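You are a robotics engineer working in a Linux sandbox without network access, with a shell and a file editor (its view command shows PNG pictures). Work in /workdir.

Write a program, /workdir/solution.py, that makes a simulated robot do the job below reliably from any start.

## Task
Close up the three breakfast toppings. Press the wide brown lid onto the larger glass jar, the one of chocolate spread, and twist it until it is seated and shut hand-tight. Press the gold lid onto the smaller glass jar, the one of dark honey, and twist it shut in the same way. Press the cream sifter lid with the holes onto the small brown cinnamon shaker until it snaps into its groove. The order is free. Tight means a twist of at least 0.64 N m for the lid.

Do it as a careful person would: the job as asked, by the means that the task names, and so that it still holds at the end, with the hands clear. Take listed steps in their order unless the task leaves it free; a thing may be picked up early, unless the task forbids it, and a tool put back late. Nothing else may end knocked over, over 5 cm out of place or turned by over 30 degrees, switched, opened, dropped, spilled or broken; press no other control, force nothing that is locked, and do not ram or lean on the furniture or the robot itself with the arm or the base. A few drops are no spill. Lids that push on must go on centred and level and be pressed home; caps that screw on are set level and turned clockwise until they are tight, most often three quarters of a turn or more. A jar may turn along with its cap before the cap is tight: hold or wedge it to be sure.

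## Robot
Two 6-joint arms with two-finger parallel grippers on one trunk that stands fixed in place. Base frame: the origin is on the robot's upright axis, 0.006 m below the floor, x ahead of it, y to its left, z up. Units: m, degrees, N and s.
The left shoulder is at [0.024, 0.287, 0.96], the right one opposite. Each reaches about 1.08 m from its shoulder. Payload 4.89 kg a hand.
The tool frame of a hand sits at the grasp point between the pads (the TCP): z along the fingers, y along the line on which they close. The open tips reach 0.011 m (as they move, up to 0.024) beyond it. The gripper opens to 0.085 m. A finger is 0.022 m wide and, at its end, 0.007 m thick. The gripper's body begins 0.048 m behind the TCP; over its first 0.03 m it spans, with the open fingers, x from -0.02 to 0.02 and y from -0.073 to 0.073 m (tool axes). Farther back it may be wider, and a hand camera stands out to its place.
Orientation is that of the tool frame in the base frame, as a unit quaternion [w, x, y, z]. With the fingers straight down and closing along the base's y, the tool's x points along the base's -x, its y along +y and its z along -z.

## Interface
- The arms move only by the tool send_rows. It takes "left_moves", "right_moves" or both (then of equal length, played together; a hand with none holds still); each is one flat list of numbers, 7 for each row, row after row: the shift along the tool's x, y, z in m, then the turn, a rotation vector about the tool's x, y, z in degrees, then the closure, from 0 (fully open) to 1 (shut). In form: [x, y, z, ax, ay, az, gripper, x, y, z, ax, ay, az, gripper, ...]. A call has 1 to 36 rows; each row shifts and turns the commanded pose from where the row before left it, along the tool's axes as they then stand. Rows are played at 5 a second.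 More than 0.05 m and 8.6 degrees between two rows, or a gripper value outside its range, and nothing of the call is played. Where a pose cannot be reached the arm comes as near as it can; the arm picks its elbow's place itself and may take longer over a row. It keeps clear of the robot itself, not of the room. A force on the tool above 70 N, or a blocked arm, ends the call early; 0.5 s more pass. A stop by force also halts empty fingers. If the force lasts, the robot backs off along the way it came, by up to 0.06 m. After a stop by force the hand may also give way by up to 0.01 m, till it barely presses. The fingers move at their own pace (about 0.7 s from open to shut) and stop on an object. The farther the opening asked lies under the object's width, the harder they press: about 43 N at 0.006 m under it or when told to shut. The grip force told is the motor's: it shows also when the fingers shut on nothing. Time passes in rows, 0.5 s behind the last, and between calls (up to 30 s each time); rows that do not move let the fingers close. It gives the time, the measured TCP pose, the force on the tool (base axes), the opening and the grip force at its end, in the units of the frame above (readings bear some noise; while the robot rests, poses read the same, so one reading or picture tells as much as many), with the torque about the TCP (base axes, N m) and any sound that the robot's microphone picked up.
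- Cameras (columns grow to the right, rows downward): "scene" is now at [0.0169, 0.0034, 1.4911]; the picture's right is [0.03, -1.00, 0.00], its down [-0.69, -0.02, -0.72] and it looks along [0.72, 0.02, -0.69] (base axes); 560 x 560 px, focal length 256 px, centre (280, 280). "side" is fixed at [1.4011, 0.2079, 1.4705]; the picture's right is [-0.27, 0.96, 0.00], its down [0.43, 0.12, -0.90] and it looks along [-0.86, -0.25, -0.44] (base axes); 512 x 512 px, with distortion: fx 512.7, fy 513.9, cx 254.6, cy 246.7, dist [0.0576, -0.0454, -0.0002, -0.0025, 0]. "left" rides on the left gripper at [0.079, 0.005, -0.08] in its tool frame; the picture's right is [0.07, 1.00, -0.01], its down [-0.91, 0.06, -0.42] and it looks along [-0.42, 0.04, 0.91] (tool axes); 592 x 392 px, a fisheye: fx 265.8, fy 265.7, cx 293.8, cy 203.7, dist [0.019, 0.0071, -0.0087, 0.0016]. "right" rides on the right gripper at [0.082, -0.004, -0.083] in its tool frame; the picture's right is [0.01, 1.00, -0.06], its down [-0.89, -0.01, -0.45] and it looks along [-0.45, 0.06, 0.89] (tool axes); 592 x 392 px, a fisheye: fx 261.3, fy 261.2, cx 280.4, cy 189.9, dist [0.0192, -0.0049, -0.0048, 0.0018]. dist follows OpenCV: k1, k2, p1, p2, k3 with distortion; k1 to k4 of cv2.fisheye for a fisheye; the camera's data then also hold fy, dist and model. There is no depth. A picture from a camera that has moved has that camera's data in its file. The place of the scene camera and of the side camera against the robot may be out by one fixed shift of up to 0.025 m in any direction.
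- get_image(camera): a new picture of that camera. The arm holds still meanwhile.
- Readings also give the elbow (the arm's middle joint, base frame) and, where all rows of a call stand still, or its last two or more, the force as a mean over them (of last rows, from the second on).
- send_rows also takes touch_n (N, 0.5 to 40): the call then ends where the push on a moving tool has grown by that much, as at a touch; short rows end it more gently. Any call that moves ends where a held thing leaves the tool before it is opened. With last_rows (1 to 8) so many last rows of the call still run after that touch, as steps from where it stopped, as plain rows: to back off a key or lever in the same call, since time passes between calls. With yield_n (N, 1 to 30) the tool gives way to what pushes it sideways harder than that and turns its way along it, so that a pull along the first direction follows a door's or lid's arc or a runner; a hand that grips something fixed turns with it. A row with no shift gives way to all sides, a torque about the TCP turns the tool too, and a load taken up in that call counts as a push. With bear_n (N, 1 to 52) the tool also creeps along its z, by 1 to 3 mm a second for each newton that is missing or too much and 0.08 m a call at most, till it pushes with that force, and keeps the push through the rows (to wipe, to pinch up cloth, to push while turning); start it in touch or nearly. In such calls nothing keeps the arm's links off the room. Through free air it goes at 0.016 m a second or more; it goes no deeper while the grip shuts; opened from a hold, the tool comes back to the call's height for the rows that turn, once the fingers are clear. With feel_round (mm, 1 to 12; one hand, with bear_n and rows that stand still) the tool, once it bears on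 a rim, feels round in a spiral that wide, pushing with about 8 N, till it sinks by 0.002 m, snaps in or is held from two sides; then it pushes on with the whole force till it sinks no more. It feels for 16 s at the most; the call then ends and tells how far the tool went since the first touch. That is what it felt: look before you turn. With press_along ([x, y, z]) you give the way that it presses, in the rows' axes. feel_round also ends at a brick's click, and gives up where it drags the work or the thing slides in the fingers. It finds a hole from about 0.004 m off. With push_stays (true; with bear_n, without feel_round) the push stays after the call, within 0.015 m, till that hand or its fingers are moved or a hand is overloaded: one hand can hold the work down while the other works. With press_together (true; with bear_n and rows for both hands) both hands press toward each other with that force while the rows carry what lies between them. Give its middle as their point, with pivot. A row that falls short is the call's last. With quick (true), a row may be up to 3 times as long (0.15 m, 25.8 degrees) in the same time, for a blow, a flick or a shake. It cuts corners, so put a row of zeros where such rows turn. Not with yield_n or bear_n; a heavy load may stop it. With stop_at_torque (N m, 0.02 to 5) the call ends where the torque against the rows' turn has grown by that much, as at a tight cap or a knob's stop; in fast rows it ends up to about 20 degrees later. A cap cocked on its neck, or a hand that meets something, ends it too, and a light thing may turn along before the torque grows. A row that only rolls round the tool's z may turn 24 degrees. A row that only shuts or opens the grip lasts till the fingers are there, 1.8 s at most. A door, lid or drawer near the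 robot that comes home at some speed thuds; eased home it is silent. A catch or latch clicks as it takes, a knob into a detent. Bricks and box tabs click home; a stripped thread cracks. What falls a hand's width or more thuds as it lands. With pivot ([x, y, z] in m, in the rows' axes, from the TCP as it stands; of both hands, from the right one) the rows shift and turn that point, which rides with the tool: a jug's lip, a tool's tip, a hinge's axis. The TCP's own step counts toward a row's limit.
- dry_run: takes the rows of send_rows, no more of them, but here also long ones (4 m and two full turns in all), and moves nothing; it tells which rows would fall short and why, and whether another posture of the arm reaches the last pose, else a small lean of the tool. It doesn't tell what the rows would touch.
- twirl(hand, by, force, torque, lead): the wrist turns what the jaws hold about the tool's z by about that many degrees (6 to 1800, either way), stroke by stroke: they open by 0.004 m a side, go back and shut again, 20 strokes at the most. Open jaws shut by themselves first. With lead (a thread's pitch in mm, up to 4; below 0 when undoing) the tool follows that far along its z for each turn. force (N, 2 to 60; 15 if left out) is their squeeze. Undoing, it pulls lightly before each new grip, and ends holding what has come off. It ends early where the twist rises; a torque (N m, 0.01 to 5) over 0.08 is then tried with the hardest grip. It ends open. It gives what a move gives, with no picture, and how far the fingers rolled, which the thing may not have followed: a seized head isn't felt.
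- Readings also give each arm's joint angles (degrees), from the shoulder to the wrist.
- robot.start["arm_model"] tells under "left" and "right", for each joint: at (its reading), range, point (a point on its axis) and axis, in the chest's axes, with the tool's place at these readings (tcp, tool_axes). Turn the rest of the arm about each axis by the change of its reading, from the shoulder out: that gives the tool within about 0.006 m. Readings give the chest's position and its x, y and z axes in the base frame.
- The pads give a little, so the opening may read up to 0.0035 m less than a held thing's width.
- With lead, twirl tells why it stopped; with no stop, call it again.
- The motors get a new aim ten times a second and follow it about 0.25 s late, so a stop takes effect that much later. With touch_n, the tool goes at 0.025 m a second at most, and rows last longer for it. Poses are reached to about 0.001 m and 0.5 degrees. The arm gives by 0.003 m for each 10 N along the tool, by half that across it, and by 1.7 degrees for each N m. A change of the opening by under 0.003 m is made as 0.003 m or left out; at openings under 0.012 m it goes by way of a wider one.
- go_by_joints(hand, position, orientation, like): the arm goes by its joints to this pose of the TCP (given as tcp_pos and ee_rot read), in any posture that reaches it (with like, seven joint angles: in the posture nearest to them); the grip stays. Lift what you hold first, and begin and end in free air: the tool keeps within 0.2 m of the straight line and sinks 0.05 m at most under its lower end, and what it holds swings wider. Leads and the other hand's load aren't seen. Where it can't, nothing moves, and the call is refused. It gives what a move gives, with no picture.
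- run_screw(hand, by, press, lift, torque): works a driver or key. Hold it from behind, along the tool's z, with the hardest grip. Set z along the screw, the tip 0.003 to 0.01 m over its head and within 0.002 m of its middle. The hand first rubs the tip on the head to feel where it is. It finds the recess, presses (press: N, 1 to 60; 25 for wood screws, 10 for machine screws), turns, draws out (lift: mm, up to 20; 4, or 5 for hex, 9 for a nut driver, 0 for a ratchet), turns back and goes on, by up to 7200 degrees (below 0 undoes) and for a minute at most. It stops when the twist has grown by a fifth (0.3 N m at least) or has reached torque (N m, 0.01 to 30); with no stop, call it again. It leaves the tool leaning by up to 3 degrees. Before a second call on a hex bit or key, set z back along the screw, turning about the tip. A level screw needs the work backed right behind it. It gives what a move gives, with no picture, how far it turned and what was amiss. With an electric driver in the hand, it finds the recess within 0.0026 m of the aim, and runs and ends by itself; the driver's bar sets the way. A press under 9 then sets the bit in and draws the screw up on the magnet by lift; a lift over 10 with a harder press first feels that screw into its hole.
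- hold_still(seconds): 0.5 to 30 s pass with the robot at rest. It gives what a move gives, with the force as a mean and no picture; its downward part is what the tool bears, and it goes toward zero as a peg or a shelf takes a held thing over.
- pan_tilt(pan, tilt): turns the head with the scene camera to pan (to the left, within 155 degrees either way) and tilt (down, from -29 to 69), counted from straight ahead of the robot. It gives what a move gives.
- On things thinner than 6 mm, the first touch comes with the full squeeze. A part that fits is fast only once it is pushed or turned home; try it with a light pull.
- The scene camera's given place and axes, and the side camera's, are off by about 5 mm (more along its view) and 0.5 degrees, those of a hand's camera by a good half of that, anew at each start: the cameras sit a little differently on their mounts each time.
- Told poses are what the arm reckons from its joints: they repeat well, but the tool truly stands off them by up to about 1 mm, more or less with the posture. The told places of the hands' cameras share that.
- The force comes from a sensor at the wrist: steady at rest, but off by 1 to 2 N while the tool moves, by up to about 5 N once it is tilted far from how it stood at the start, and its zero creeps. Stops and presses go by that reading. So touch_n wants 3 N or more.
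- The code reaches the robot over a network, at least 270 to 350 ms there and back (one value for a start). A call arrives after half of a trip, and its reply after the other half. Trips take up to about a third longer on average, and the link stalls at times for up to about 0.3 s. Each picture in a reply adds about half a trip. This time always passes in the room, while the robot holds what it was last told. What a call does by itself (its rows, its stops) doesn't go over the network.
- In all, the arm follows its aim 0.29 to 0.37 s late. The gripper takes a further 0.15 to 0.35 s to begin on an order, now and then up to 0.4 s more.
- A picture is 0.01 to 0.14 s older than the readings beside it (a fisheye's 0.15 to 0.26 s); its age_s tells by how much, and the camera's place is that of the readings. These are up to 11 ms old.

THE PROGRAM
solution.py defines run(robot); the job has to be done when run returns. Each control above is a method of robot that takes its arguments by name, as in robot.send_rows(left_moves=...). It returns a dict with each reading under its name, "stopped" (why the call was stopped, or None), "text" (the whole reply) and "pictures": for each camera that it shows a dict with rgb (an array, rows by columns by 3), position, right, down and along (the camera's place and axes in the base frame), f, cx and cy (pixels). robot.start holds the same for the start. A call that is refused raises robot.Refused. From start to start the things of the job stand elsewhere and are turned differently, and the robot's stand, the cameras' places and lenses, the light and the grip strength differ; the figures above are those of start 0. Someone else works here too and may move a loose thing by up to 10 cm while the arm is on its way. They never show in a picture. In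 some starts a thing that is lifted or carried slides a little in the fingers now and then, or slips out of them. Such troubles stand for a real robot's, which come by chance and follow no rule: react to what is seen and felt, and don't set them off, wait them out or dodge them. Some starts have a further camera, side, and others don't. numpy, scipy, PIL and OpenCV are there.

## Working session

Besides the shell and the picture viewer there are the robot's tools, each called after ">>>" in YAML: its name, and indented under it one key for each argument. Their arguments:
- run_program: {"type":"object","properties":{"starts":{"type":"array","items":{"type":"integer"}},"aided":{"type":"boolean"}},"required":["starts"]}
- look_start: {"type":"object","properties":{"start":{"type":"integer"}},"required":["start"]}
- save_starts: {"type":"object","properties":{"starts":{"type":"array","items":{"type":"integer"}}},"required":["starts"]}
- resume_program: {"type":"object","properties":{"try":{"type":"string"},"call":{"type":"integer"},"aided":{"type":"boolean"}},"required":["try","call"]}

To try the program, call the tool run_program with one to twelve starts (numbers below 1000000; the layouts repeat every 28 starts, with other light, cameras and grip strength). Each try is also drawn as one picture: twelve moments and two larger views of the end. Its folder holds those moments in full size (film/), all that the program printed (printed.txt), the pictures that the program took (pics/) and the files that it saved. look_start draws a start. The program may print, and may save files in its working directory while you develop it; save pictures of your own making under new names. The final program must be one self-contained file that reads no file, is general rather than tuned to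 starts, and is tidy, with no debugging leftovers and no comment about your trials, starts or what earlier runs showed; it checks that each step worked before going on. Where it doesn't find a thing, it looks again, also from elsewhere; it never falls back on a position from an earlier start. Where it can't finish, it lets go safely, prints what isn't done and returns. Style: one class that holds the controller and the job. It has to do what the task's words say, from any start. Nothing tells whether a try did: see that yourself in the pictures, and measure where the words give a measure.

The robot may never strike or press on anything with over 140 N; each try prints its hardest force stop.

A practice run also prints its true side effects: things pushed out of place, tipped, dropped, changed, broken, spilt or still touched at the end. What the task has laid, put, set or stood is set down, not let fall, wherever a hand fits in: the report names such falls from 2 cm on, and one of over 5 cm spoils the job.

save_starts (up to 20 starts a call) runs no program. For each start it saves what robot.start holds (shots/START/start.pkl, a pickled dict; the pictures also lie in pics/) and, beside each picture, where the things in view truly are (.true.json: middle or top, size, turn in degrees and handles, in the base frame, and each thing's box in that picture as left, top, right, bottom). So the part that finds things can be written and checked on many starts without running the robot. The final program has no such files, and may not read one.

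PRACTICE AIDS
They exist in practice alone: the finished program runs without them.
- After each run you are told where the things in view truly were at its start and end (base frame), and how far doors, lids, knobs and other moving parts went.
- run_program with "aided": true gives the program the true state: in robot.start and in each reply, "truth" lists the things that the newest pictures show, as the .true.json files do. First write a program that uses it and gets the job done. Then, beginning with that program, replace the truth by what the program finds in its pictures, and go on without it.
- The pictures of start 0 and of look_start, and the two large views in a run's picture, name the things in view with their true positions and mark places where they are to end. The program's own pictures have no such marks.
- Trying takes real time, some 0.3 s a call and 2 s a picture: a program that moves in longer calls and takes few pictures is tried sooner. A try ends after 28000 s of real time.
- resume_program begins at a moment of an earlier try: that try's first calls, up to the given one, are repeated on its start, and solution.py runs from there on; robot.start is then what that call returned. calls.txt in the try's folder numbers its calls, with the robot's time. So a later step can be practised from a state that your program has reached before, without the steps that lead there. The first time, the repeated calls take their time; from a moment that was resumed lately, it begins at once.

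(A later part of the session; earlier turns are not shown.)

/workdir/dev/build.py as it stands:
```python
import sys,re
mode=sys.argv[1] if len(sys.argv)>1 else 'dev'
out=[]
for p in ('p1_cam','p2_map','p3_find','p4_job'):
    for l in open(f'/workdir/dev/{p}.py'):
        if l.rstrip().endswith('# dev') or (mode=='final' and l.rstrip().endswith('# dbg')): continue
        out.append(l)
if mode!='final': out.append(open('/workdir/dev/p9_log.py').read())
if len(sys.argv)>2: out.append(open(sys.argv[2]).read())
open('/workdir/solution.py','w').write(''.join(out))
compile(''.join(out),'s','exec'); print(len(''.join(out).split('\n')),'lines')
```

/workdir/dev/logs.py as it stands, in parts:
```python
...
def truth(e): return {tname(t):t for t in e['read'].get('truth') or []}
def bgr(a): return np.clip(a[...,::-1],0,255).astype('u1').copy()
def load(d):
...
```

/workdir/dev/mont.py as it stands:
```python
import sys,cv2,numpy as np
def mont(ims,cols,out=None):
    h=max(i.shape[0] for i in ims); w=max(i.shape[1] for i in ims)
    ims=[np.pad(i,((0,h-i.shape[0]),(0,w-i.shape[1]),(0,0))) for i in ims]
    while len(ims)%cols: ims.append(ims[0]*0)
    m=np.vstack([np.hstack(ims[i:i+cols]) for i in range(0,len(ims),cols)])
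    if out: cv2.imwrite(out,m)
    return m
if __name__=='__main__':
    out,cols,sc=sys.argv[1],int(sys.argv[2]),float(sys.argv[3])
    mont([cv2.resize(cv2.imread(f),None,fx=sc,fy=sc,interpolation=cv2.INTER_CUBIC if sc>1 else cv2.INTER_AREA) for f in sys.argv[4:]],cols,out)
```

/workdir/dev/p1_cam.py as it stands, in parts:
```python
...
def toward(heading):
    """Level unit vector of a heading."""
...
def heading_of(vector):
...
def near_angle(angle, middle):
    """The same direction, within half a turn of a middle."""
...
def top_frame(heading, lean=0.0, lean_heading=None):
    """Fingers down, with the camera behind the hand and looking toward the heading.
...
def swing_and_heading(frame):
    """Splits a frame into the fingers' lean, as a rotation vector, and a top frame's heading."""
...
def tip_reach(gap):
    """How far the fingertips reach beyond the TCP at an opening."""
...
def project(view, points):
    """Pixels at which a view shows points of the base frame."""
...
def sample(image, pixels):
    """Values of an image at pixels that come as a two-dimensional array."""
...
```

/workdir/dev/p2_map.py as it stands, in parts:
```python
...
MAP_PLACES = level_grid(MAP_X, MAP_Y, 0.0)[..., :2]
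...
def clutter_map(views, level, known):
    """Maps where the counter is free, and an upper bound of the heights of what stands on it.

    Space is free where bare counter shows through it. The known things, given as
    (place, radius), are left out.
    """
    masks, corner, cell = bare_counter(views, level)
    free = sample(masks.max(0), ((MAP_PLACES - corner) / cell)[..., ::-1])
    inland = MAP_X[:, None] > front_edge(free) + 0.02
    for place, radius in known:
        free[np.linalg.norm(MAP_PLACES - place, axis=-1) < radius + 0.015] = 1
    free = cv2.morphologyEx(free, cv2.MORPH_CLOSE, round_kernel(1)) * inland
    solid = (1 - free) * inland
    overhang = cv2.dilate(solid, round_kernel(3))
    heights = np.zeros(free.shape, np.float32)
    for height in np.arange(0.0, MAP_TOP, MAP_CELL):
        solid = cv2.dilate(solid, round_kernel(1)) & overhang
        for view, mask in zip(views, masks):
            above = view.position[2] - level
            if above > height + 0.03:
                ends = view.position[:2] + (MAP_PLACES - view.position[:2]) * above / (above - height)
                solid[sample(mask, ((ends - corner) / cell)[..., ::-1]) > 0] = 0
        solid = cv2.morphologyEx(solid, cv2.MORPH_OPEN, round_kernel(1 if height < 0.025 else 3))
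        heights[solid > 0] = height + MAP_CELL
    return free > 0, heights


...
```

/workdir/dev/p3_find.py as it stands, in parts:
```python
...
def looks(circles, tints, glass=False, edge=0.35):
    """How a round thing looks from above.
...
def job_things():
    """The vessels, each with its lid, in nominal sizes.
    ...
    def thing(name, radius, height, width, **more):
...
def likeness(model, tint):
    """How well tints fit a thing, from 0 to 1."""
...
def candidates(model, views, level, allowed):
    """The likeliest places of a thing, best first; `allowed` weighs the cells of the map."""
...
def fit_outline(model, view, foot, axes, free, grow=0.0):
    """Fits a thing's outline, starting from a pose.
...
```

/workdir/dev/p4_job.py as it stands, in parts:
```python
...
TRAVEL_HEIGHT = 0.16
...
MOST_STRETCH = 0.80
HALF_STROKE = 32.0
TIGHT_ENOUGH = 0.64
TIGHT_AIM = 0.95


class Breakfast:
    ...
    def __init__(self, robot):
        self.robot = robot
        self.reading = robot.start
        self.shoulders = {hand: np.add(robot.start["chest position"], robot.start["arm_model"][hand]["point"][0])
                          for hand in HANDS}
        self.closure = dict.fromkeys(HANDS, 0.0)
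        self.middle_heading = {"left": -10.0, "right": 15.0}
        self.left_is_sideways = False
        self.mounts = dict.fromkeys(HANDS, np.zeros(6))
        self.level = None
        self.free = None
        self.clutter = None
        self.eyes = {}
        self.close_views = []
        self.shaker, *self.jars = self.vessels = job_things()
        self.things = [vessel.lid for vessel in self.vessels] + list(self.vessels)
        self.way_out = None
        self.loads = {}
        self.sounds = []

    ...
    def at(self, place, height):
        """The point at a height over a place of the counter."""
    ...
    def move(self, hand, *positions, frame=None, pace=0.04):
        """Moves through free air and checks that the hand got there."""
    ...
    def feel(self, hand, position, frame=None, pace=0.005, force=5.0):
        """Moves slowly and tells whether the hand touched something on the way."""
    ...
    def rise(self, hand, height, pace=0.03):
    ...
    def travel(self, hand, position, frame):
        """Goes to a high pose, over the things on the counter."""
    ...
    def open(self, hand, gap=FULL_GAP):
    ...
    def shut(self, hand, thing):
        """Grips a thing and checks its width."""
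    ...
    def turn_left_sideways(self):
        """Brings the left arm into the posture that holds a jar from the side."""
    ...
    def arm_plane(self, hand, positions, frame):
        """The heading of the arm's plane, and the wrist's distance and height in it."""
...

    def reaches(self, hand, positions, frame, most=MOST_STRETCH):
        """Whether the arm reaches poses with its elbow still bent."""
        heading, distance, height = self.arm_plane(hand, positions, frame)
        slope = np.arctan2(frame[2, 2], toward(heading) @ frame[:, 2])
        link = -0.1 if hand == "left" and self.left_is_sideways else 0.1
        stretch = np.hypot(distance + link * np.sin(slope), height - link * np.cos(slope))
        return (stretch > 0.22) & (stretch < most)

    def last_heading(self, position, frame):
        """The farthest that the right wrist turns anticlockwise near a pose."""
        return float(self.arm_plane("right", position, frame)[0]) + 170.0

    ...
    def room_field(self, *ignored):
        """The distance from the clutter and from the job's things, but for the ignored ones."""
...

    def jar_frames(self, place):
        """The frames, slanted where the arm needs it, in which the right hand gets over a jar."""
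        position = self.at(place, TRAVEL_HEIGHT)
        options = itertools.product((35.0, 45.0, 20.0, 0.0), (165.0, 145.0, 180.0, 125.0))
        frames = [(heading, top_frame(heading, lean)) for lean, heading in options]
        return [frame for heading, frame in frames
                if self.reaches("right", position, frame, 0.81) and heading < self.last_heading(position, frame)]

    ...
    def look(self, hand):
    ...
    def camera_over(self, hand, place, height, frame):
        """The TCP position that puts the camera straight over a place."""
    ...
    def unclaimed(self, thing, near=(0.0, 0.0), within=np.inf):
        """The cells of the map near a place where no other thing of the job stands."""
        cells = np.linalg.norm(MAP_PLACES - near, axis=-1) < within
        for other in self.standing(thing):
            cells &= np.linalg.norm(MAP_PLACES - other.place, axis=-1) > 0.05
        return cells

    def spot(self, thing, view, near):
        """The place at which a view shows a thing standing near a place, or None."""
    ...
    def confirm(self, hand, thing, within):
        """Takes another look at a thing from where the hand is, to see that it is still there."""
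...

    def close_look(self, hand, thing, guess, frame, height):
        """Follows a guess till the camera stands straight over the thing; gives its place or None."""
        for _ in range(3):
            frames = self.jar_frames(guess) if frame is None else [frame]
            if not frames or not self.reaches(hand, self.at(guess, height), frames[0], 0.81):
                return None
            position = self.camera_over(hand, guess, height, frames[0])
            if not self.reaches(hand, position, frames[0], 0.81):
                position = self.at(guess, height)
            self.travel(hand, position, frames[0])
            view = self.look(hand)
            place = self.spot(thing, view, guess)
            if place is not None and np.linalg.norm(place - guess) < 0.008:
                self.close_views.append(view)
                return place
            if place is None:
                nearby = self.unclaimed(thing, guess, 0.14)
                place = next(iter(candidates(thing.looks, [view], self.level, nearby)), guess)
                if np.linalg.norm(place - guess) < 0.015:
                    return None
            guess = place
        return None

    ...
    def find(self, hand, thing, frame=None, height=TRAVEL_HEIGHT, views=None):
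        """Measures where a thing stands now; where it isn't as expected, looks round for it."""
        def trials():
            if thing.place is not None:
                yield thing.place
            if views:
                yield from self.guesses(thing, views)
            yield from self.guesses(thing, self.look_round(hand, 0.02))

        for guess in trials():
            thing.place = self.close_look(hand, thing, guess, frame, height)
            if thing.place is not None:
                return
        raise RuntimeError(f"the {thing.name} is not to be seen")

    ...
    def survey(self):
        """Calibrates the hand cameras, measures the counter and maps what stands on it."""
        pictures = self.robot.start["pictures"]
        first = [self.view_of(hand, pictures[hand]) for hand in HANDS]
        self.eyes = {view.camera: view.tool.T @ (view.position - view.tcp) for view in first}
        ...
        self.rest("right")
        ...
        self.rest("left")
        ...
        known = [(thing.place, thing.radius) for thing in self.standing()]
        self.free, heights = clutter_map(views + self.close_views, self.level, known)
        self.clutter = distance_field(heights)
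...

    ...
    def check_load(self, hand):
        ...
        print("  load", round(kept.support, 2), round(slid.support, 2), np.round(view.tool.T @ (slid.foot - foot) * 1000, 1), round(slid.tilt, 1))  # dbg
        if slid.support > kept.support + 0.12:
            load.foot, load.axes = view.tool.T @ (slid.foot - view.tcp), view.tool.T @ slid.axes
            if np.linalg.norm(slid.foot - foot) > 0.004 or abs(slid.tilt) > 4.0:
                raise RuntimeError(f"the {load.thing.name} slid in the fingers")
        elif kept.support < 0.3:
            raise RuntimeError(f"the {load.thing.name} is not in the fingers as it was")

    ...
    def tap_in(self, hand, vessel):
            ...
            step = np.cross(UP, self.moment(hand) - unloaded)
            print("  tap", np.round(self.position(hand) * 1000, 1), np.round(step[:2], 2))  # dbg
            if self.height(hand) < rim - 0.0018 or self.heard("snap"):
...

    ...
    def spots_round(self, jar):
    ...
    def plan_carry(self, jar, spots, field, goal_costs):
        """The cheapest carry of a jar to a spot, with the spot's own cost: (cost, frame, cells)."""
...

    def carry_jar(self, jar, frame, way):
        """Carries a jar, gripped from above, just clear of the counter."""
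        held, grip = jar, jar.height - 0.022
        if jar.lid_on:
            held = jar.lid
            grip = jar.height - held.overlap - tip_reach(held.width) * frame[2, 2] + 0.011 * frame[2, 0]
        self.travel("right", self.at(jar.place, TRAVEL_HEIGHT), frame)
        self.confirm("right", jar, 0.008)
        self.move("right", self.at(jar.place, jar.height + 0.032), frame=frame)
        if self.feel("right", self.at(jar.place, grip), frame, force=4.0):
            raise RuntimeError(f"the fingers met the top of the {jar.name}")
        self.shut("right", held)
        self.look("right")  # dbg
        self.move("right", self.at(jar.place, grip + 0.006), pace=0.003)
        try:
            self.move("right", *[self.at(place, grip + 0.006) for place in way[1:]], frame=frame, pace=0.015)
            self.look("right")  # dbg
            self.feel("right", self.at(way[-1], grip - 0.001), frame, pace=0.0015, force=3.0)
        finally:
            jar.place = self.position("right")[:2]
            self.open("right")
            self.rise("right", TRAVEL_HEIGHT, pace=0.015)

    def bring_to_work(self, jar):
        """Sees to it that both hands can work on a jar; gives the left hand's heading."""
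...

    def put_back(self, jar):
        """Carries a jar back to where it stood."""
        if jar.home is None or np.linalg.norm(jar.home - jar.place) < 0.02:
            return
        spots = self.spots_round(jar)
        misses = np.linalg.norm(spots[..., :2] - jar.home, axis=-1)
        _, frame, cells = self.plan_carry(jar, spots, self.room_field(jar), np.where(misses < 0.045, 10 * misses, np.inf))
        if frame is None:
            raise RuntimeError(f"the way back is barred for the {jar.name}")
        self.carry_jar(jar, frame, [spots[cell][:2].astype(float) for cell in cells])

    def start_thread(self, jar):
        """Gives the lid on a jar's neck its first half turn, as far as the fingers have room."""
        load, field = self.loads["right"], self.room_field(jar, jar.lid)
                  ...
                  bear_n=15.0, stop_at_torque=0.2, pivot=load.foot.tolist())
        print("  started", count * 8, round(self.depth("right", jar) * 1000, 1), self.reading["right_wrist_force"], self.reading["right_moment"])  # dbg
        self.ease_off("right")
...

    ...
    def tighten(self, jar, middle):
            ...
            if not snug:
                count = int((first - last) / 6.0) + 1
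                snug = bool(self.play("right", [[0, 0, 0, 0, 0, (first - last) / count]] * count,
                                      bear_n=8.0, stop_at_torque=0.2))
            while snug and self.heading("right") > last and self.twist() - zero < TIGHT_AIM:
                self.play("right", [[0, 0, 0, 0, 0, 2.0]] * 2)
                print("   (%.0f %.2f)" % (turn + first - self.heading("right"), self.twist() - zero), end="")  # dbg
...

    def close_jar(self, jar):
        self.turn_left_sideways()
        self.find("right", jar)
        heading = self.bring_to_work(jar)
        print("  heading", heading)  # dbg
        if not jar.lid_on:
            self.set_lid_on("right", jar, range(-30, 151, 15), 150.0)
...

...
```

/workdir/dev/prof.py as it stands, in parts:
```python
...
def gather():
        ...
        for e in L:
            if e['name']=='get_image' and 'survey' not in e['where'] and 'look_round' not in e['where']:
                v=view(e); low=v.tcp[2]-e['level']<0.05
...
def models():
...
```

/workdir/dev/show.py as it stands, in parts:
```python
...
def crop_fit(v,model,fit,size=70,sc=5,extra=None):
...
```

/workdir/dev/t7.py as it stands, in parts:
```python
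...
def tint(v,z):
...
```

```bash
cd /workdir/dev && cat > ed.py <<'E'
class F:
    def __init__(s,p): s.p=p; s.s=open(p).read()
    def rep(s,a,b):
        assert s.s.count(a)==1,(s.s.count(a),a[:70]); s.s=s.s.replace(a,b); s.save(); return s
    def fn(s,name,text):
        import re
        m=re.search(r'^( *)def '+name+r'\(',s.s,re.M); ind=m.group(1)
        n=re.search(r'\n+(?='+(r' {0,%d}'%len(ind))+r'\S)|\n*\Z',s.s[m.end():])
        s.s=s.s[:m.start()]+text.strip('\n')+s.s[m.end()+n.start():] if text else s.s[:m.start()]+s.s[m.end()+n.end():]
        s.save(); return s
    def save(s): open(s.p,'w').write(s.s)
E
python - <<'E'
from ed import F
m=F('p2_map.py')
m.rep("    return free > 0, heights\n","    return inland, free > 0, heights\n")
m.rep('"""Maps where the counter is free, and an upper bound of the heights of what stands on it.','"""Maps the counter, where it is free, and an upper bound of the heights of what stands on it.')
f=F('p4_job.py')
f.rep("        self.free = None\n","        self.counter = np.ones(MAP_PLACES.shape[:2], bool)\n        self.free = None\n")
f.rep("self.free, heights = clutter_map","self.counter, self.free, heights = clutter_map")
f.rep("cells = np.linalg.norm(MAP_PLACES - near, axis=-1) < within","cells = self.counter & (np.linalg.norm(MAP_PLACES - near, axis=-1) < within)")
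f.fn('reaches','''
    def reaches(self, hand, positions, frame, most=MOST_STRETCH):
        """Whether the arm reaches poses with its elbow still bent and its wrist within range."""
        heading, distance, height = self.arm_plane(hand, positions, frame)
        slope = np.arctan2(frame[2, 2], toward(heading) @ frame[:, 2])
        sideways = hand == "left" and self.left_is_sideways
        link = -0.1 if sideways else 0.1
        stretch = np.hypot(distance + link * np.sin(slope), height - link * np.cos(slope))
        roll = near_angle(swing_and_heading(frame)[1], self.middle_heading[hand]) - heading
        return (stretch > 0.22) & (stretch < most) & (sideways | (np.abs(roll) < MOST_ROLL))
''')
f.rep('[0]) + 170.0','[0]) + MOST_ROLL').rep("HALF_STROKE = 32.0\nTIGHT_ENOUGH = 0.64\n","MOST_ROLL = 170.0\nHALF_STROKE = 32.0\n")
f.fn('jar_frames','''
    def jar_frames(self, place):
        """The frames, slanted where the arm needs it, in which the right hand gets over a jar."""
        options = itertools.product((35.0, 45.0, 20.0, 0.0), (160.0, 145.0, 175.0, 125.0))
        frames = [top_frame(heading, lean) for lean, heading in options]
        return [frame for frame in frames if self.reaches("right", self.at(place, TRAVEL_HEIGHT), frame, 0.81)]
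''')
f.fn('close_look','''
    def close_look(self, hand, thing, guess, wished, height):
        """Follows a guess till the camera stands straight over the thing; gives its place or None."""
        for _ in range(3):
            outward = heading_of(guess - self.shoulders[hand][:2])
            frames = self.jar_frames(guess) if hand == "right" else [top_frame(-150.0, 25.0, outward)]
            poses = [(position, frame) for frame in wished + frames
                     for position in (self.camera_over(hand, guess, height, frame), self.at(guess, height))
                     if self.reaches(hand, position, frame, 0.81)]
            if not poses:
                return None
            self.travel(hand, *poses[0])
            view = self.look(hand)
            place = self.spot(thing, view, guess)
            if place is not None and np.linalg.norm(place - guess) < 0.008:
                self.close_views.append(view)
                return place
            if place is None:
                nearby = self.unclaimed(thing, guess, 0.14)
                place = next(iter(candidates(thing.looks, [view], self.level, nearby)), guess)
                if np.linalg.norm(place - guess) < 0.015:
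                    return None
            guess = place
        return None
''')
f.rep("self.close_look(hand, thing, guess, frame, height)","self.close_look(hand, thing, guess, [] if frame is None else [frame], height)")
f.fn('carry_jar','''
    def carry_jar(self, jar, frame, way):
        """Carries a jar, gripped from above, just clear of the counter."""
        held, grip = jar, jar.height - 0.022
        if jar.shut:
            held = jar.lid
            grip = jar.height - held.overlap - tip_reach(held.width) * frame[2, 2] + 0.011 * frame[2, 0]
        self.travel("right", self.at(jar.place, TRAVEL_HEIGHT), frame)
        self.confirm("right", jar, 0.008)
        self.move("right", self.at(jar.place, jar.height + 0.036), frame=frame)
        if self.feel("right", self.at(jar.place, grip), frame, force=4.0):
            raise RuntimeError(f"the fingers met the top of the {jar.name}")
        self.shut("right", held)
        self.look("right")  # dbg
        try:
            self.move("right", self.at(jar.place, grip + 0.006), pace=0.003)
            self.move("right", *[self.at(place, grip + 0.006) for place in way[1:]], frame=frame, pace=0.015)
            self.look("right")  # dbg
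        finally:
            jar.place = self.position("right")[:2]
            self.feel("right", self.at(jar.place, grip - 0.001), pace=0.0015, force=3.0)
            self.open("right")
            self.rise("right", TRAVEL_HEIGHT, pace=0.015)
''')
f.rep('''                count = int((first - last) / 6.0) + 1''','''                count = int((first - last) / 2.0) + 1''')
f.rep("bear_n=8.0, stop_at_torque=0.2))","bear_n=8.0, stop_at_torque=0.35))")
f.rep("[[0, 0, 0, 0, 0, 2.0]] * 2)","[[0, 0, 0, 0, 0, 1.5]])")
f.rep('''            if np.linalg.norm(slid.foot - foot) > 0.004 or abs(slid.tilt) > 4.0:
                raise RuntimeError(f"the {load.thing.name} slid in the fingers")
''','').rep("if slid.support > kept.support + 0.12:","if slid.support > kept.support + 0.3:")
f.rep('''        self.turn_left_sideways()
        self.find("right", jar)
''','''        self.turn_left_sideways()
        self.find("right", jar)
        if jar.shut:
            return self.put_back(jar)
''')
f.fn('run','''
    def let_go(self):
        """Sets down what the hands hold and takes them clear."""
        steps = [(self.put_down, "right"), (self.rise, "right", TRAVEL_HEIGHT), (self.put_down, "left"),
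                 (self.release_jar,), (self.rest, "right"), (self.rest, "left")]
        for step, *arguments in steps:
            try:
                step(*arguments)
            except (RuntimeError, self.robot.Refused) as trouble:
                print(f"While letting go: {trouble}.")

    def attempt(self, step, *arguments):
        """Tells whether a step worked; if not, the hands are taken clear."""
        try:
            step(*arguments)
        except (RuntimeError, self.robot.Refused) as trouble:
            print(f"Setback: {trouble}.")
            self.let_go()
            return False
        return True

    def run(self):
        if any(self.attempt(self.survey) for _ in range(2)):
            any(self.attempt(self.close_shaker, self.shaker) for _ in range(ATTEMPTS))
            waiting = self.jars
            for _ in range(ATTEMPTS):
                waiting = [jar for jar in waiting if not self.attempt(self.close_jar, jar)]
            self.let_go()
        for vessel in self.vessels:
            if not vessel.shut:
                print(f"Not done: the {vessel.name} is not shut.")
            if vessel.home is not None:
                print(f"Not done: the {vessel.name} is not back in its place.")
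''')
f.rep("TIGHT_AIM = 0.95\n","TIGHT_AIM = 0.95\nATTEMPTS = 2\n")
f.fn('put_back','''
    def put_back(self, jar):
        """Carries a jar back to where it stood."""
        if jar.home is not None and np.linalg.norm(jar.home - jar.place) > 0.02:
            spots = self.spots_round(jar)
            misses = np.linalg.norm(spots[..., :2] - jar.home, axis=-1)
            _, frame, cells = self.plan_carry(jar, spots, self.room_field(jar), np.where(misses < 0.045, 10 * misses, np.inf))
            if frame is None:
                raise RuntimeError(f"the way back is barred for the {jar.name}")
            self.carry_jar(jar, frame, [spots[cell][:2].astype(float) for cell in cells])
            self.confirm("right", jar, 0.01)
        jar.home = None
''')
# shorter debug prints
import re
f.s=re.sub(r'print\("  (picked|load|touch depth|tap|force|end depth|heading|started|eased|stroke|carry)",(.*)\)  # dbg',r'print("|\1",\2, end=" ")  # dbg',f.s)
f.rep(', self.reading["right_wrist_force"], self.reading["right_moment"]','')
f.rep('np.round(self.position(hand) * 1000, 1), np.round(step[:2], 2)','np.round(step[:2], 2)')
E
python build.py
```

```text
1254 lines
```

>>> run_program:
  starts: [0,1,4,6]
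  aided: true

```text
start 0: the program ran to its end; ended at 387 s after 201 calls; force stops 0; side effects: shaker/cap on the floor; picture: runs/014_start0/film.png
truly, at the start (base frame, m): cinnamon shaker middle [0.513, 0.22, 0.939], turned 12.0 degrees; choc spread jar middle [0.908, -0.032, 0.971], turned 110.0 degrees; honey jar middle [0.774, 0.035, 0.964], turned -3.0 degrees; breakfast bowl middle [0.515, 0.046, 0.949], turned 36.0 degrees; sifter lid middle [0.497, 0.317, 0.923], turned -3.0 degrees; quarter-cup measure middle [0.635, 0.198, 0.927], turned 129.0 degrees; glass measuring jug middle [0.502, 0.475, 0.963], turned 1.0 degrees; eggshell middle [0.639, 0.373, 0.929], turned 24.0 degrees; small plastic cup middle [0.731, 0.202, 0.934], turned -16.0 degrees; half-cup measure middle [0.7, 0.308, 0.932], turned -150.0 degrees; spoon middle [0.618, -0.064, 0.924], turned 13.0 degrees
truly, at the end (base frame, m): cinnamon shaker middle [0.513, 0.22, 0.939], turned 12.0 degrees; choc spread jar middle [0.908, -0.032, 0.971], turned 110.0 degrees; honey jar middle [0.771, 0.034, 0.964], turned -8.0 degrees; glass measuring jug middle [0.502, 0.475, 0.963], turned 1.0 degrees; canister lid middle [0.742, 0.521, 1.05], turned 42.0 degrees; eggshell middle [0.639, 0.373, 0.929], turned 24.0 degrees; eggshell middle [0.668, 0.437, 0.937], turned 1.0 degrees; kitchen scale middle [0.623, -0.709, 0.925], turned -88.0 degrees; half-cup measure middle [0.7, 0.308, 0.932], turned -150.0 degrees; oats canister middle [0.742, 0.521, 0.975], turned 42.0 degrees; kitchen scale tare button middle [0.539, -0.767, 0.935], slid to -0.0 (shut 0.0, open 0.002); quarter-cup measure middle [0.635, 0.198, 0.927], turned 129.0 degrees; lid middle [0.661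, -0.237, 0.926], turned 0.0 degrees; small plastic cup middle [0.731, 0.202, 0.934], turned -16.0 degrees; blue-rimmed ramekin middle [0.812, 0.245, 0.947], turned 35.0 degrees; apple middle [0.878, -0.532, 0.949], turned 41.0 degrees
truly, parts that move: kitchen scale tare button slides from 0 (shut) to 2 (open) mm: -0 at the start, -0 to -0 on the way, -0 at the end; pantry cupboard drawer slides from 0 (shut) to 445 (open) mm: 0 at the start, 0 to 0 on the way, 0 at the end; top utensil unit drawer slides from 0 (shut) to 445 (open) mm: 0 at the start, 0 to 0 on the way, 0 at the end; microwave door turns from 0 (shut) to 100 (open) degrees: 0 at the start, 0 to 0 on the way, 0 at the end
|picked sifter lid [-0.6  1.9 27.1] 0.12 0.7 Setback: the left hand fell short: stopped in row 3 (left hand): the held thing left the tool; the commanded pose is now the measured one.
Setback: the sifter lid is not to be seen.
|carry [ 0.908 -0.033] [ 0.828 -0.153] 13 Setback: the chocolate-spread jar is no longer where it was.
|carry [0.774 0.035] [ 0.784 -0.095] 14 |heading -55.0 |picked gold lid [ 0.2  0.2 23.3] -0.27 0.75 |load 0.5 0.76 [-1.2  0.1  0.5] -2.2 |touch depth 7.7 |started 192 9.4 |eased 9.2 |stroke 0 64 0.06    (81 0.26)   (81 0.63)   (82 1.22)|stroke 1 82 1.22 |carry [ 0.908 -0.033] [ 0.828 -0.153] 13 Setback: the chocolate-spread jar is no longer where it was.
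Not done: the cinnamon shaker is not shut.
Not done: the chocolate-spread jar is not shut.
Not done: the chocolate-spread jar is not back in its place.

start 1: the program ran to its end; ended at 290 s after 142 calls; force stops 0; side effects: none; picture: runs/014_start1/film.png
truly, at the start (base frame, m): cinnamon shaker middle [0.504, 0.122, 0.937], turned -103.0 degrees; choc spread jar middle [0.705, -0.267, 0.969], turned -171.0 degrees; honey jar middle [0.815, -0.19, 0.962], turned 74.0 degrees; lid middle [0.597, -0.287, 0.924], turned -1.0 degrees; spoon middle [0.564, -0.19, 0.922], turned -12.0 degrees; breakfast bowl middle [0.571, -0.063, 0.948], turned 21.0 degrees; lid middle [0.678, -0.373, 0.921], turned -9.0 degrees; sifter lid middle [0.567, 0.208, 0.922], turned -4.0 degrees
truly, at the end (base frame, m): cinnamon shaker middle [0.504, 0.122, 0.937], turned -103.0 degrees; choc spread jar middle [0.706, -0.27, 0.969], turned -177.0 degrees; honey jar middle [0.815, -0.19, 0.962], turned 74.0 degrees; glass measuring jug middle [0.604, 0.402, 0.961], turned -51.0 degrees; lid middle [0.678, -0.373, 0.921], turned -9.0 degrees; eggshell middle [0.688, 0.321, 0.936], turned -4.0 degrees; canister lid middle [0.818, 0.411, 1.049], turned 5.0 degrees; eggshell middle [0.651, 0.298, 0.927], turned -2.0 degrees; lid middle [0.706, -0.27, 1.018], turned -172.0 degrees; apple middle [0.779, -0.635, 0.945], turned 66.0 degrees; oats canister middle [0.818, 0.411, 0.973], turned 5.0 degrees; half-cup measure middle [0.699, 0.204, 0.93], turned -138.0 degrees; sifter lid middle [0.504, 0.122, 0.964], turned -34.0 degrees; kitchen scale middle [0.529, -0.814, 0.923], turned -93.0 degrees; spoon middle [0.564, -0.19, 0.922], turned -12.0 degrees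; kitchen scale tare button middle [0.44, -0.864, 0.933], slid to -0.0 (shut 0.0, open 0.002)
truly, parts that move: kitchen scale tare button slides from 0 (shut) to 2 (open) mm: -0 at the start, -0 to -0 on the way, -0 at the end; top utensil unit drawer slides from 0 (shut) to 445 (open) mm: 0 at the start, 0 to 0 on the way, 0 at the end; pantry cupboard drawer slides from 0 (shut) to 445 (open) mm: 0 at the start, 0 to 0 on the way, 0 at the end
|picked sifter lid [ 0.5  1.3 26.5] -0.69 0.79 |load 0.54 0.71 [-0.4 -0.4  1.6] -4.8 |touch depth 3.0 |force 25.0 3.4 |force 40.0 4.2 |end depth 3.9 |heading -15.0 |picked brown lid [ 0.1  0.2 20.2] -0.26 0.63 |load 0.45 0.52 [-0.4  0.7 -0. ] 0.7 |touch depth 13.8 |started 192 15.5 |eased 15.4 |stroke 0 38 0.02 |stroke 1 76 0.16    (85 0.49)   (86 0.76)   (86 1.20)|stroke 2 86 1.2 Setback: there is no room to hold the honey jar.
Setback: there is no room to hold the honey jar.
Not done: the honey jar is not shut.

start 4: the program ran to its end; ended at 484 s after 235 calls; force stops 0; side effects: none; picture: runs/014_start4/film.png
truly, at the start (base frame, m): cinnamon shaker middle [0.466, 0.139, 0.934], turned 23.0 degrees; choc spread jar middle [0.699, -0.225, 0.966], turned -44.0 degrees; honey jar middle [0.844, -0.043, 0.959], turned -170.0 degrees; breakfast bowl middle [0.513, 0.011, 0.944], turned -21.0 degrees; sifter lid middle [0.515, 0.257, 0.918], turned -3.0 degrees; lid middle [0.607, -0.284, 0.921], turned -11.0 degrees; half-cup measure middle [0.65, 0.185, 0.927], turned -149.0 degrees; glass measuring jug middle [0.548, 0.368, 0.958], turned 31.0 degrees; lid middle [0.677, -0.379, 0.918], turned -5.0 degrees; spoon middle [0.495, -0.17, 0.919], turned 43.0 degrees; quarter-cup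 measure middle [0.692, 0.03, 0.922], turned 135.0 degrees; small plastic cup middle [0.737, 0.088, 0.929], turned 37.0 degrees; eggshell middle [0.646, 0.344, 0.923], turned -51.0 degrees; eggshell middle [0.686, 0.334, 0.931], turned -6.0 degrees; blue-rimmed ramekin middle [0.786, 0.247, 0.942], turned -21.0 degrees
truly, at the end (base frame, m): cinnamon shaker middle [0.464, 0.139, 0.934], turned 24.0 degrees; choc spread jar middle [0.698, -0.223, 0.966], turned -46.0 degrees; honey jar middle [0.84, -0.039, 0.959], turned -170.0 degrees; glass measuring jug middle [0.548, 0.368, 0.958], turned 31.0 degrees; eggshell middle [0.646, 0.344, 0.923], turned -51.0 degrees; eggshell middle [0.686, 0.334, 0.931], turned -6.0 degrees; canister lid middle [0.816, 0.438, 1.045], turned -2.0 degrees; lid middle [0.698, -0.223, 1.014], turned 168.0 degrees; half-cup measure middle [0.65, 0.185, 0.927], turned -149.0 degrees; oats canister middle [0.816, 0.438, 0.97], turned -2.0 degrees; sifter lid middle [0.464, 0.139, 0.96], turned 27.0 degrees; kitchen scale middle [0.502, -0.797, 0.92], turned -95.0 degrees; apple middle [0.816, -0.637, 0.942], turned 15.0 degrees; blue-rimmed ramekin middle [0.786, 0.247, 0.942], turned -21.0 degrees; spoon middle [0.495, -0.17, 0.919], turned 43.0 degrees; kitchen scale tare button middle [0.412, -0.845, 0.93], slid to -0.0 (shut 0.0, open 0.002)
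truly, parts that move: pantry cupboard drawer slides from 0 (shut) to 445 (open) mm: 0 at the start, 0 to 0 on the way, 0 at the end; top utensil unit drawer slides from 0 (shut) to 445 (open) mm: 0 at the start, 0 to 0 on the way, 0 at the end; kitchen scale tare button slides from 0 (shut) to 2 (open) mm: -0 at the start, -0 to -0 on the way, -0 at the end
|picked sifter lid [-1.2  0.6 26.8] 0.84 0.71 |load 0.21 0.68 [-2.8 -0.3  5. ] -4.0 |touch depth 2.9 |force 25.0 5.6 |force 40.0 7.0 |force 52.0 7.0 |end depth 6.2 Setback: the sifter lid did not snap in.
|picked sifter lid [ 0.8  0.4 27.3] 0.49 0.76 |load 0.51 0.66 [-2.3 -0.5  2.6] -3.1 |touch depth 3.2 |force 25.0 4.6 |end depth 4.4 |heading -25.0 |picked brown lid [-1.4  0.5 20.8] -0.65 0.67 |load 0.58 0.68 [-1.1 -0.3  1.7] -2.0 |touch depth 13.6 |started 192 15.7 |eased 15.6 |stroke 0 53 0.03    (82 0.38)   (83 0.79)   (84 1.24)|stroke 1 84 1.24 |carry [ 0.844 -0.043] [ 0.564 -0.253] 33 |heading -45.0 |picked gold lid [-0.2  0.1 22.9] -0.41 0.79 |load 0.61 0.66 [-0.   0.4 -0.3] -1.8 |touch depth 7.9 |started 192 9.7 |eased 9.7 |stroke 0 64 0.05    (79 0.31)   (80 0.74)   (81 1.20)|stroke 1 81 1.2

start 6: the program ran to its end; ended at 358 s after 173 calls; force stops 0; side effects: none; picture: runs/014_start6/film.png
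truly, at the start (base frame, m): cinnamon shaker middle [0.532, 0.163, 0.932], turned -18.0 degrees; choc spread jar middle [0.883, -0.107, 0.963], turned 168.0 degrees; honey jar middle [0.887, 0.072, 0.956], turned -56.0 degrees; lid middle [0.563, -0.254, 0.918], turned -5.0 degrees; spoon middle [0.541, -0.136, 0.916], turned 46.0 degrees; glass measuring jug middle [0.517, 0.382, 0.956], turned 23.0 degrees; lid middle [0.773, -0.359, 0.915], turned -1.0 degrees; breakfast bowl middle [0.518, 0.012, 0.942], turned -31.0 degrees; sifter lid middle [0.609, 0.288, 0.916], turned 1.0 degrees; quarter-cup measure middle [0.667, 0.03, 0.92], turned 122.0 degrees; eggshell middle [0.696, 0.355, 0.93], turned -3.0 degrees; half-cup measure middle [0.714, 0.227, 0.925], turned -162.0 degrees
truly, at the end (base frame, m): cinnamon shaker middle [0.532, 0.162, 0.932], turned -19.0 degrees; choc spread jar middle [0.883, -0.107, 0.963], turned 168.0 degrees; honey jar middle [0.885, 0.072, 0.956], turned -61.0 degrees; glass measuring jug middle [0.517, 0.382, 0.956], turned 23.0 degrees; canister lid middle [0.74, 0.501, 1.043], turned -50.0 degrees; eggshell middle [0.696, 0.355, 0.93], turned -3.0 degrees; oats canister middle [0.74, 0.501, 0.967], turned -50.0 degrees; lid middle [0.563, -0.254, 0.918], turned -5.0 degrees; sifter lid middle [0.532, 0.162, 0.958], turned -44.0 degrees; eggshell middle [0.738, 0.34, 0.921], turned -26.0 degrees; kitchen scale middle [0.574, -0.784, 0.917], turned -91.0 degrees; half-cup measure middle [0.714, 0.227, 0.925], turned -162.0 degrees; kitchen scale tare button middle [0.486, -0.837, 0.927], slid to -0.0 (shut 0.0, open 0.002); apple middle [0.879, -0.607, 0.943], turned 19.0 degrees; small plastic cup middle [0.75, 0.123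, 0.927], turned -45.0 degrees; spoon middle [0.541, -0.136, 0.916], turned 46.0 degrees
truly, parts that move: kitchen scale tare button slides from 0 (shut) to 2 (open) mm: -0 at the start, -0 to -0 on the way, -0 at the end; top utensil unit drawer slides from 0 (shut) to 445 (open) mm: 0 at the start, 0 to 0 on the way, 0 at the end; pantry cupboard drawer slides from 0 (shut) to 445 (open) mm: 0 at the start, 0 to 0 on the way, 0 at the end
|picked sifter lid [ 0.1  1.8 26.4] -0.54 0.81 |load 0.3 0.57 [ 2.1 -0.1 -0.8] 0.2 |touch depth 3.1 |force 25.0 3.4 |force 40.0 4.4 |end depth 4.3 |carry [ 0.882 -0.107] [ 0.812 -0.187] 9 Setback: the chocolate-spread jar is no longer where it was.
|carry [0.887 0.072] [ 0.767 -0.198] 28 |heading -15.0 |picked gold lid [-0.2 -0.4 23. ] -0.1 0.77 |load 0.32 0.64 [-0.4  0.2 -0.7] 1.1 |touch depth 6.4 |started 192 8.7 |eased 8.2 |stroke 0 44 0.01    (83 0.37)   (84 0.73)   (84 1.15)|stroke 1 84 1.15 Setback: the right hand fell short: out of reach.
|carry [ 0.883 -0.107] [ 0.813 -0.187] 9 Setback: the chocolate-spread jar is no longer where it was.
Not done: the chocolate-spread jar is not shut.
Not done: the chocolate-spread jar is not back in its place.
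```

```bash
cd /workdir/dev && python tail.py 014_start0 43 53 sifter; python - <<'E'
from logs import *
L=load('../runs/014_start0')
for e in L[44:49]: print(e['i'],e['read'].get('time'),e['read'].get('left_gripper_force'),truth(e).get('sifter'), np.round(e['kw'].get('left_moves',[]),3)[:14])
L=load('../runs/014_start6')
print([e['i'] for e in L if 'let_go' in e['where']])
E
python tail.py 014_start6 150 160 honey; ls ../runs/014_start0/film
```

```text
43 look confirm 055_left.png
44 pick_lid/feel L 497.5,317.9,942.5 h-50 F 0,0,0 M 0.00,0.00,0.01 g85.1   sifter:497,317,923 y-3 t0
45 shut/stay L 497.5,317.9,942.6 h-50 F -0,-0,0 M -0.01,-0.01,0.01 g59.7   sifter:498,318,923 y-3 t0
46 look pick_lid 059_left.png
47 rise/move L 497.6,317.9,1050.7 h-50 F -1,-0,-0 M 0.02,-0.09,0.00 g59.7   sifter:498,318,1031 y-3 t0
48 travel/move L 531.8,252.2,1050.3 h-43 F 0,0,-0 M -0.03,0.03,0.00 g47.9 stopped in row 3 (left hand):   
49 open/stay R 520.1,-500.3,1156.0 h90 F 0,1,1 M -0.09,0.06,0.01 g85.1  thud 
50 open/stay L 532.1,251.9,1050.1 h-43 F -0,0,-0 M -0.01,-0.01,0.00 g85.1   
51 open/stay L 532.1,251.9,1050.1 h-43 F -0,0,-0 M -0.02,-0.03,-0.01 g85.1   
52 travel/move R 520.1,-500.4,1156.0 h90 F 0,1,1 M -0.08,0.04,0.01 g85.1   
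44 89.2 0.1 {'name': 'sifter lid', 'centre': [0.497, 0.317, 0.923], 'size': [0.068, 0.066, 0.015], 'yaw': -3.0, 'tilt': 0, 'foot_top_z': [0.916, 0.931]} [-0.     0.     0.005 -0.01  -0.021 -0.011  0.    -0.     0.     0.005 -0.01  -0.021 -0.011  0.   ]
45 91.9 43.2 {'name': 'sifter lid', 'centre': [0.498, 0.318, 0.923], 'size': [0.068, 0.066, 0.015], 'yaw': -3.0, 'tilt': 0, 'foot_top_z': [0.916, 0.931]} [0. 0. 0. 0. 0. 0. 1. 0. 0. 0. 0. 0. 0. 1.]
46 None None {'name': 'sifter lid', 'centre': [0.498, 0.318, 0.923], 'size': [0.068, 0.066, 0.015], 'yaw': -3.0, 'tilt': 0, 'foot_top_z': [0.916, 0.931]} []
47 94.4 43.2 {'name': 'sifter lid', 'centre': [0.498, 0.318, 1.031], 'size': [0.068, 0.066, 0.015], 'yaw': -3.0, 'tilt': 0, 'foot_top_z': [1.024, 1.039]} [ 0.    -0.    -0.027 -0.    -0.     0.     1.     0.    -0.    -0.027  0.     0.     0.     1.   ]
48 95.7 1.2 None [-0.032 -0.007 -0.    -0.009 -0.021 -3.011  1.    -0.032 -0.009 -0.    -0.008 -0.021 -3.011  1.   ]
[65, 66, 67, 68, 69, 151, 152, 153, 154, 155, 156, 157, 162, 163, 164, 165, 166, 169, 170, 171, 172, 173]
150 rise/move R 884.2,71.5,1055.1 h160 F 0,-2,-2 M 0.12,-0.11,0.12 g85.2   honey:885,72,956 y-61 t0
151 open/stay R 884.2,71.5,1055.2 h160 F 0,-2,-2 M 0.11,-0.10,0.11 g85.2   honey:885,72,956 y-61 t0
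152 rise/move R 883.0,70.3,1061.7 h160 F 0,-2,-1 M 0.11,-0.06,0.11 g85.2   honey:885,72,956 y-61 t0
153 open/stay L 549.8,399.2,1210.0 h-175 F 0,-1,1 M 0.01,0.25,-0.04 g85.2   honey:885,72,956 y-61 t0
154 open/stay L 549.8,399.2,1210.0 h-175 F 0,-0,1 M 0.02,0.23,-0.06 g85.2   honey:885,72,956 y-61 t0
155 rise/move R 882.4,70.1,1067.6 h160 F 0,-1,-2 M 0.08,-0.06,0.10 g85.2   honey:885,72,956 y-61 t0
156 travel/move R 521.6,-499.6,1152.4 h135 F -0,-0,-0 M 0.02,-0.03,0.02 g85.2   honey:885,72,956 y-61 t0
157 travel/move L 549.9,400.4,1207.9 h-175 F 0,-1,1 M 0.03,0.19,0.01 g85.2   honey:885,72,956 y-61 t0
158 travel/move R 866.7,-104.0,1067.2 h160 F 0,-2,-2 M 0.11,-0.13,0.13 g85.2   honey:885,72,956 y-61 t0
159 look close_look 194_right.png
00_0s.png
01_25s.png
02_44s.png
03_77s.png
04_92s.png
05_118s.png
06_139s.png
07_177s.png
08_215s.png
09_266s.png
10_317s.png
11_387s.png
```

```bash
cd /workdir/dev && python - <<'E'
from show import *
ims=[]
sh,ch,ho=job_things()
for d in ('014_start0','014_start6'):
    L=load('../runs/'+d)
    e=[e for e in L if e['name']=='get_image' and 'carry_jar' in e['where']][0]
    v=view(e); foot=np.r_[truth(e)['choc']['centre'][:2],e['level']]
    print(e['i'],v.tcp,swing_and_heading(v.tool),v.position,foot,e['places'][ch.name])
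    c=candidates(ch.looks,[v],e['level'],np.linalg.norm(MAP_PLACES-foot[:2],axis=-1)<.14); print(c)
    for g in c[:1] or [foot[:2]]:
        f=fit_outline(ch.looks,v,np.r_[g,e['level']],np.eye(3),[.02,.02,1e-6,1e-6,.001]); print((f.foot-foot)*1000,f.grow,f.support)
    ims.append(cv2.resize(crop_fit(v,ch.looks,f),(392,392),interpolation=cv2.INTER_AREA)); ims.append(bgr(v.rgb))
    px=project(v,foot+[0,0,.06]).astype(int); print('tint',np.median(v.tint[px[1]-15:px[1]+15,px[0]-15:px[0]+15],(0,1)))
mont(ims,2,'/tmp/a.png')
E
```

```text
100 [ 0.9073 -0.0338  1.0755] (array([-11.6704, -33.1908,   0.    ]), 160.30443900999364) [ 0.9273 -0.0352  1.1901] [ 0.908  -0.032   0.9155] [ 0.9081 -0.0333]
[array([ 0.93, -0.04]), array([0.865, 0.015]), array([0.95, 0.01])]
[18.9888 -5.8     0.    ] 0.0021139509066215355 0.1792578101158142
tint [-0.9403  0.3774  0.2346]
64 [ 0.8821 -0.1082  1.0681] (array([-11.6643, -32.8015,   0.    ]), 160.08837259198444) [ 0.8985 -0.1116  1.1834] [ 0.883  -0.107   0.9081] [ 0.8824 -0.1073]
[array([ 0.9  , -0.115]), array([ 0.95, -0.05]), array([0.925, 0.025])]
[10.0009 -7.1194  0.    ] 0.0037628428665507463 0.20230452716350555
tint [-0.6228  0.4014  0.2068]
```

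View /tmp/a.png

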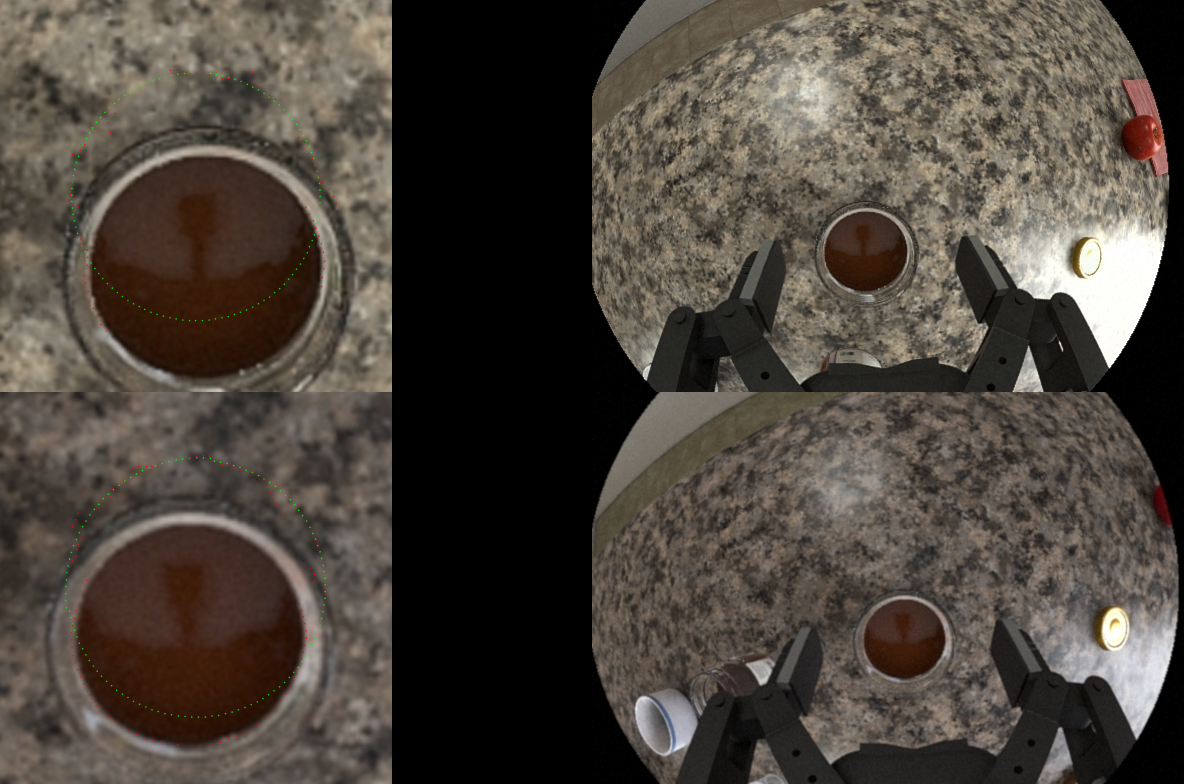

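```bash
cd /workdir/dev && cat > tints.py <<'E'
from show import *
from prof import models
M=models(); S={}
for d in sorted(glob.glob('../runs/01[124]_*')):
    for e in load(d):
        if e['name']!='get_image' or 'look_round' in e['where'] or e['where'][-2] not in('close_look','confirm'): continue
        v=view(e); T=truth(e)
        for n,t in T.items():
            if n in M and np.linalg.norm(t['centre'][:2]-v.position[:2])<0.09:
                if n in('choc','honey','shaker') and any(k!=n and np.linalg.norm(np.subtract(u['centre'],t['centre'])[:2])<.02 for k,u in T.items()): continue
                r,h=M[n].looks.circles[-1 if M[n].looks.glass else 0]; foot=np.r_[t['centre'][:2],t['centre'][2]-M[n].height/2]
                P=foot+np.linspace(.2,.75,5)[:,None,None]*r*AROUND[::4]+[0,0,h]
                px=project(v,P); tt=sample(v.tint,px)[sample(v.seen,px)>.99]
                S.setdefault(n,[]).append((d[-7:],e['i'],tt,likeness(M[n].looks,tt).mean()))
from scipy.cluster.vq import kmeans2
for n,r in S.items():
    A=np.concatenate([x[2] for x in r]); print(n,len(r),'worst',sorted([(round(float(x[3]),2),x[0],x[1]) for x in r])[:4])
    sc=np.array([.3,.08,.12]); c,l=kmeans2(A/sc,4,minit='++',seed=0)
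    for k in range(4): print('   %.2f'%np.mean(l==k),(c[k]*sc).round(2),A[l==k].std(0).round(2),'like %.2f'%likeness(M[n].looks,A[l==k]).mean())
E
python tints.py; python - <<'E'
from show import *
ims=[]
for d in ('014_start4','014_start6','012_start33'):
    L=load('../runs/'+d); G=[e for e in L if e['name']=='get_image']
    for a,b in zip(G,G[1:]):
        if a['where'][-2]=='pick_lid':
            for e in (a,b): ims.append(cv2.resize(cv2.imread(e['file'])[130:330,190:410],None,fx=1.1,fy=1.1))
mont(ims,6,'/tmp/a.png')
E
```

```text
choc 36 worst [(0.33, '_start0', 100), (0.33, '_start0', 191), (0.41, 'start31', 64), (0.42, '_start6', 64)]
   0.30 [-0.59  0.22  0.01] [0.13 0.04 0.06] like 0.66
   0.11 [-0.96  0.44  0.26] [0.19 0.06 0.08] like 0.44
   0.15 [-1.12  0.52  0.52] [0.21 0.05 0.08] like 0.11
   0.44 [-0.59  0.28  0.09] [0.15 0.03 0.05] like 0.80
honey 32 worst [(0.42, 'start33', 120), (0.43, 'start33', 28), (0.43, 'start33', 28), (0.48, 'start33', 144)]
   0.25 [-1.14  0.24 -0.07] [0.19 0.05 0.06] like 0.71
   0.06 [-1.12  0.54 -0.13] [0.11 0.05 0.06] like 0.47
   0.27 [-1.16  0.42 -0.12] [0.12 0.03 0.06] like 0.67
   0.42 [-1.18  0.34 -0.11] [0.12 0.03 0.06] like 0.70
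shaker 30 worst [(0.41, 'start33', 47), (0.42, 'start28', 37), (0.42, 'start28', 47), (0.45, 'start33', 45)]
   0.24 [-1.12  0.3   0.2 ] [0.25 0.04 0.08] like 0.73
   0.12 [-1.43  0.42  0.34] [0.17 0.07 0.1 ] like 0.71
   0.36 [-1.46  0.49  0.03] [0.18 0.07 0.1 ] like 0.55
   0.28 [-0.97  0.42  0.04] [0.21 0.05 0.09] like 0.63
sifter 39 worst [(0.29, '_start4', 47), (0.3, '_start4', 79), (0.3, '_start6', 47), (0.34, '_start1', 47)]
   0.23 [0.26 0.34 0.26] [0.16 0.05 0.07] like 0.16
   0.36 [0.58 0.11 0.08] [0.13 0.04 0.04] like 0.83
   0.14 [0.13 0.18 0.12] [0.14 0.05 0.05] like 0.38
   0.28 [0.46 0.24 0.16] [0.11 0.04 0.05] like 0.61
brown 36 worst [(0.21, 'start30', 73), (0.28, 'start33', 77), (0.44, 'start28', 73), (0.48, '_start1', 74)]
   0.29 [-0.18  0.25  0.1 ] [0.14 0.03 0.03] like 0.62
   0.04 [-0.05  0.08  0.03] [0.17 0.05 0.04] like 0.16
   0.35 [-0.11  0.28  0.22] [0.09 0.02 0.03] like 0.72
   0.32 [-0.12  0.23  0.22] [0.09 0.02 0.03] like 0.86
gold 42 worst [(0.58, 'start28', 80), (0.59, '_start6', 89), (0.67, '_start4', 230), (0.69, '_start0', 131)]
   0.73 [-0.13  0.13  0.64] [0.14 0.02 0.04] like 0.84
   0.03 [0.47 0.   0.18] [0.19 0.05 0.11] like 0.14
   0.08 [0.28 0.09 0.56] [0.14 0.04 0.07] like 0.75
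   0.16 [-0.06  0.14  0.43] [0.12 0.02 0.03] like 0.76/workdir/dev/tints.py:14: RuntimeWarning: Mean of empty slice.
  S.setdefault(n,[]).append((d[-7:],e['i'],tt,likeness(M[n].looks,tt).mean()))
numpy/_core/_methods.py:144: RuntimeWarning: invalid value encountered in divide
  ret = ret.dtype.type(ret / rcount)
```

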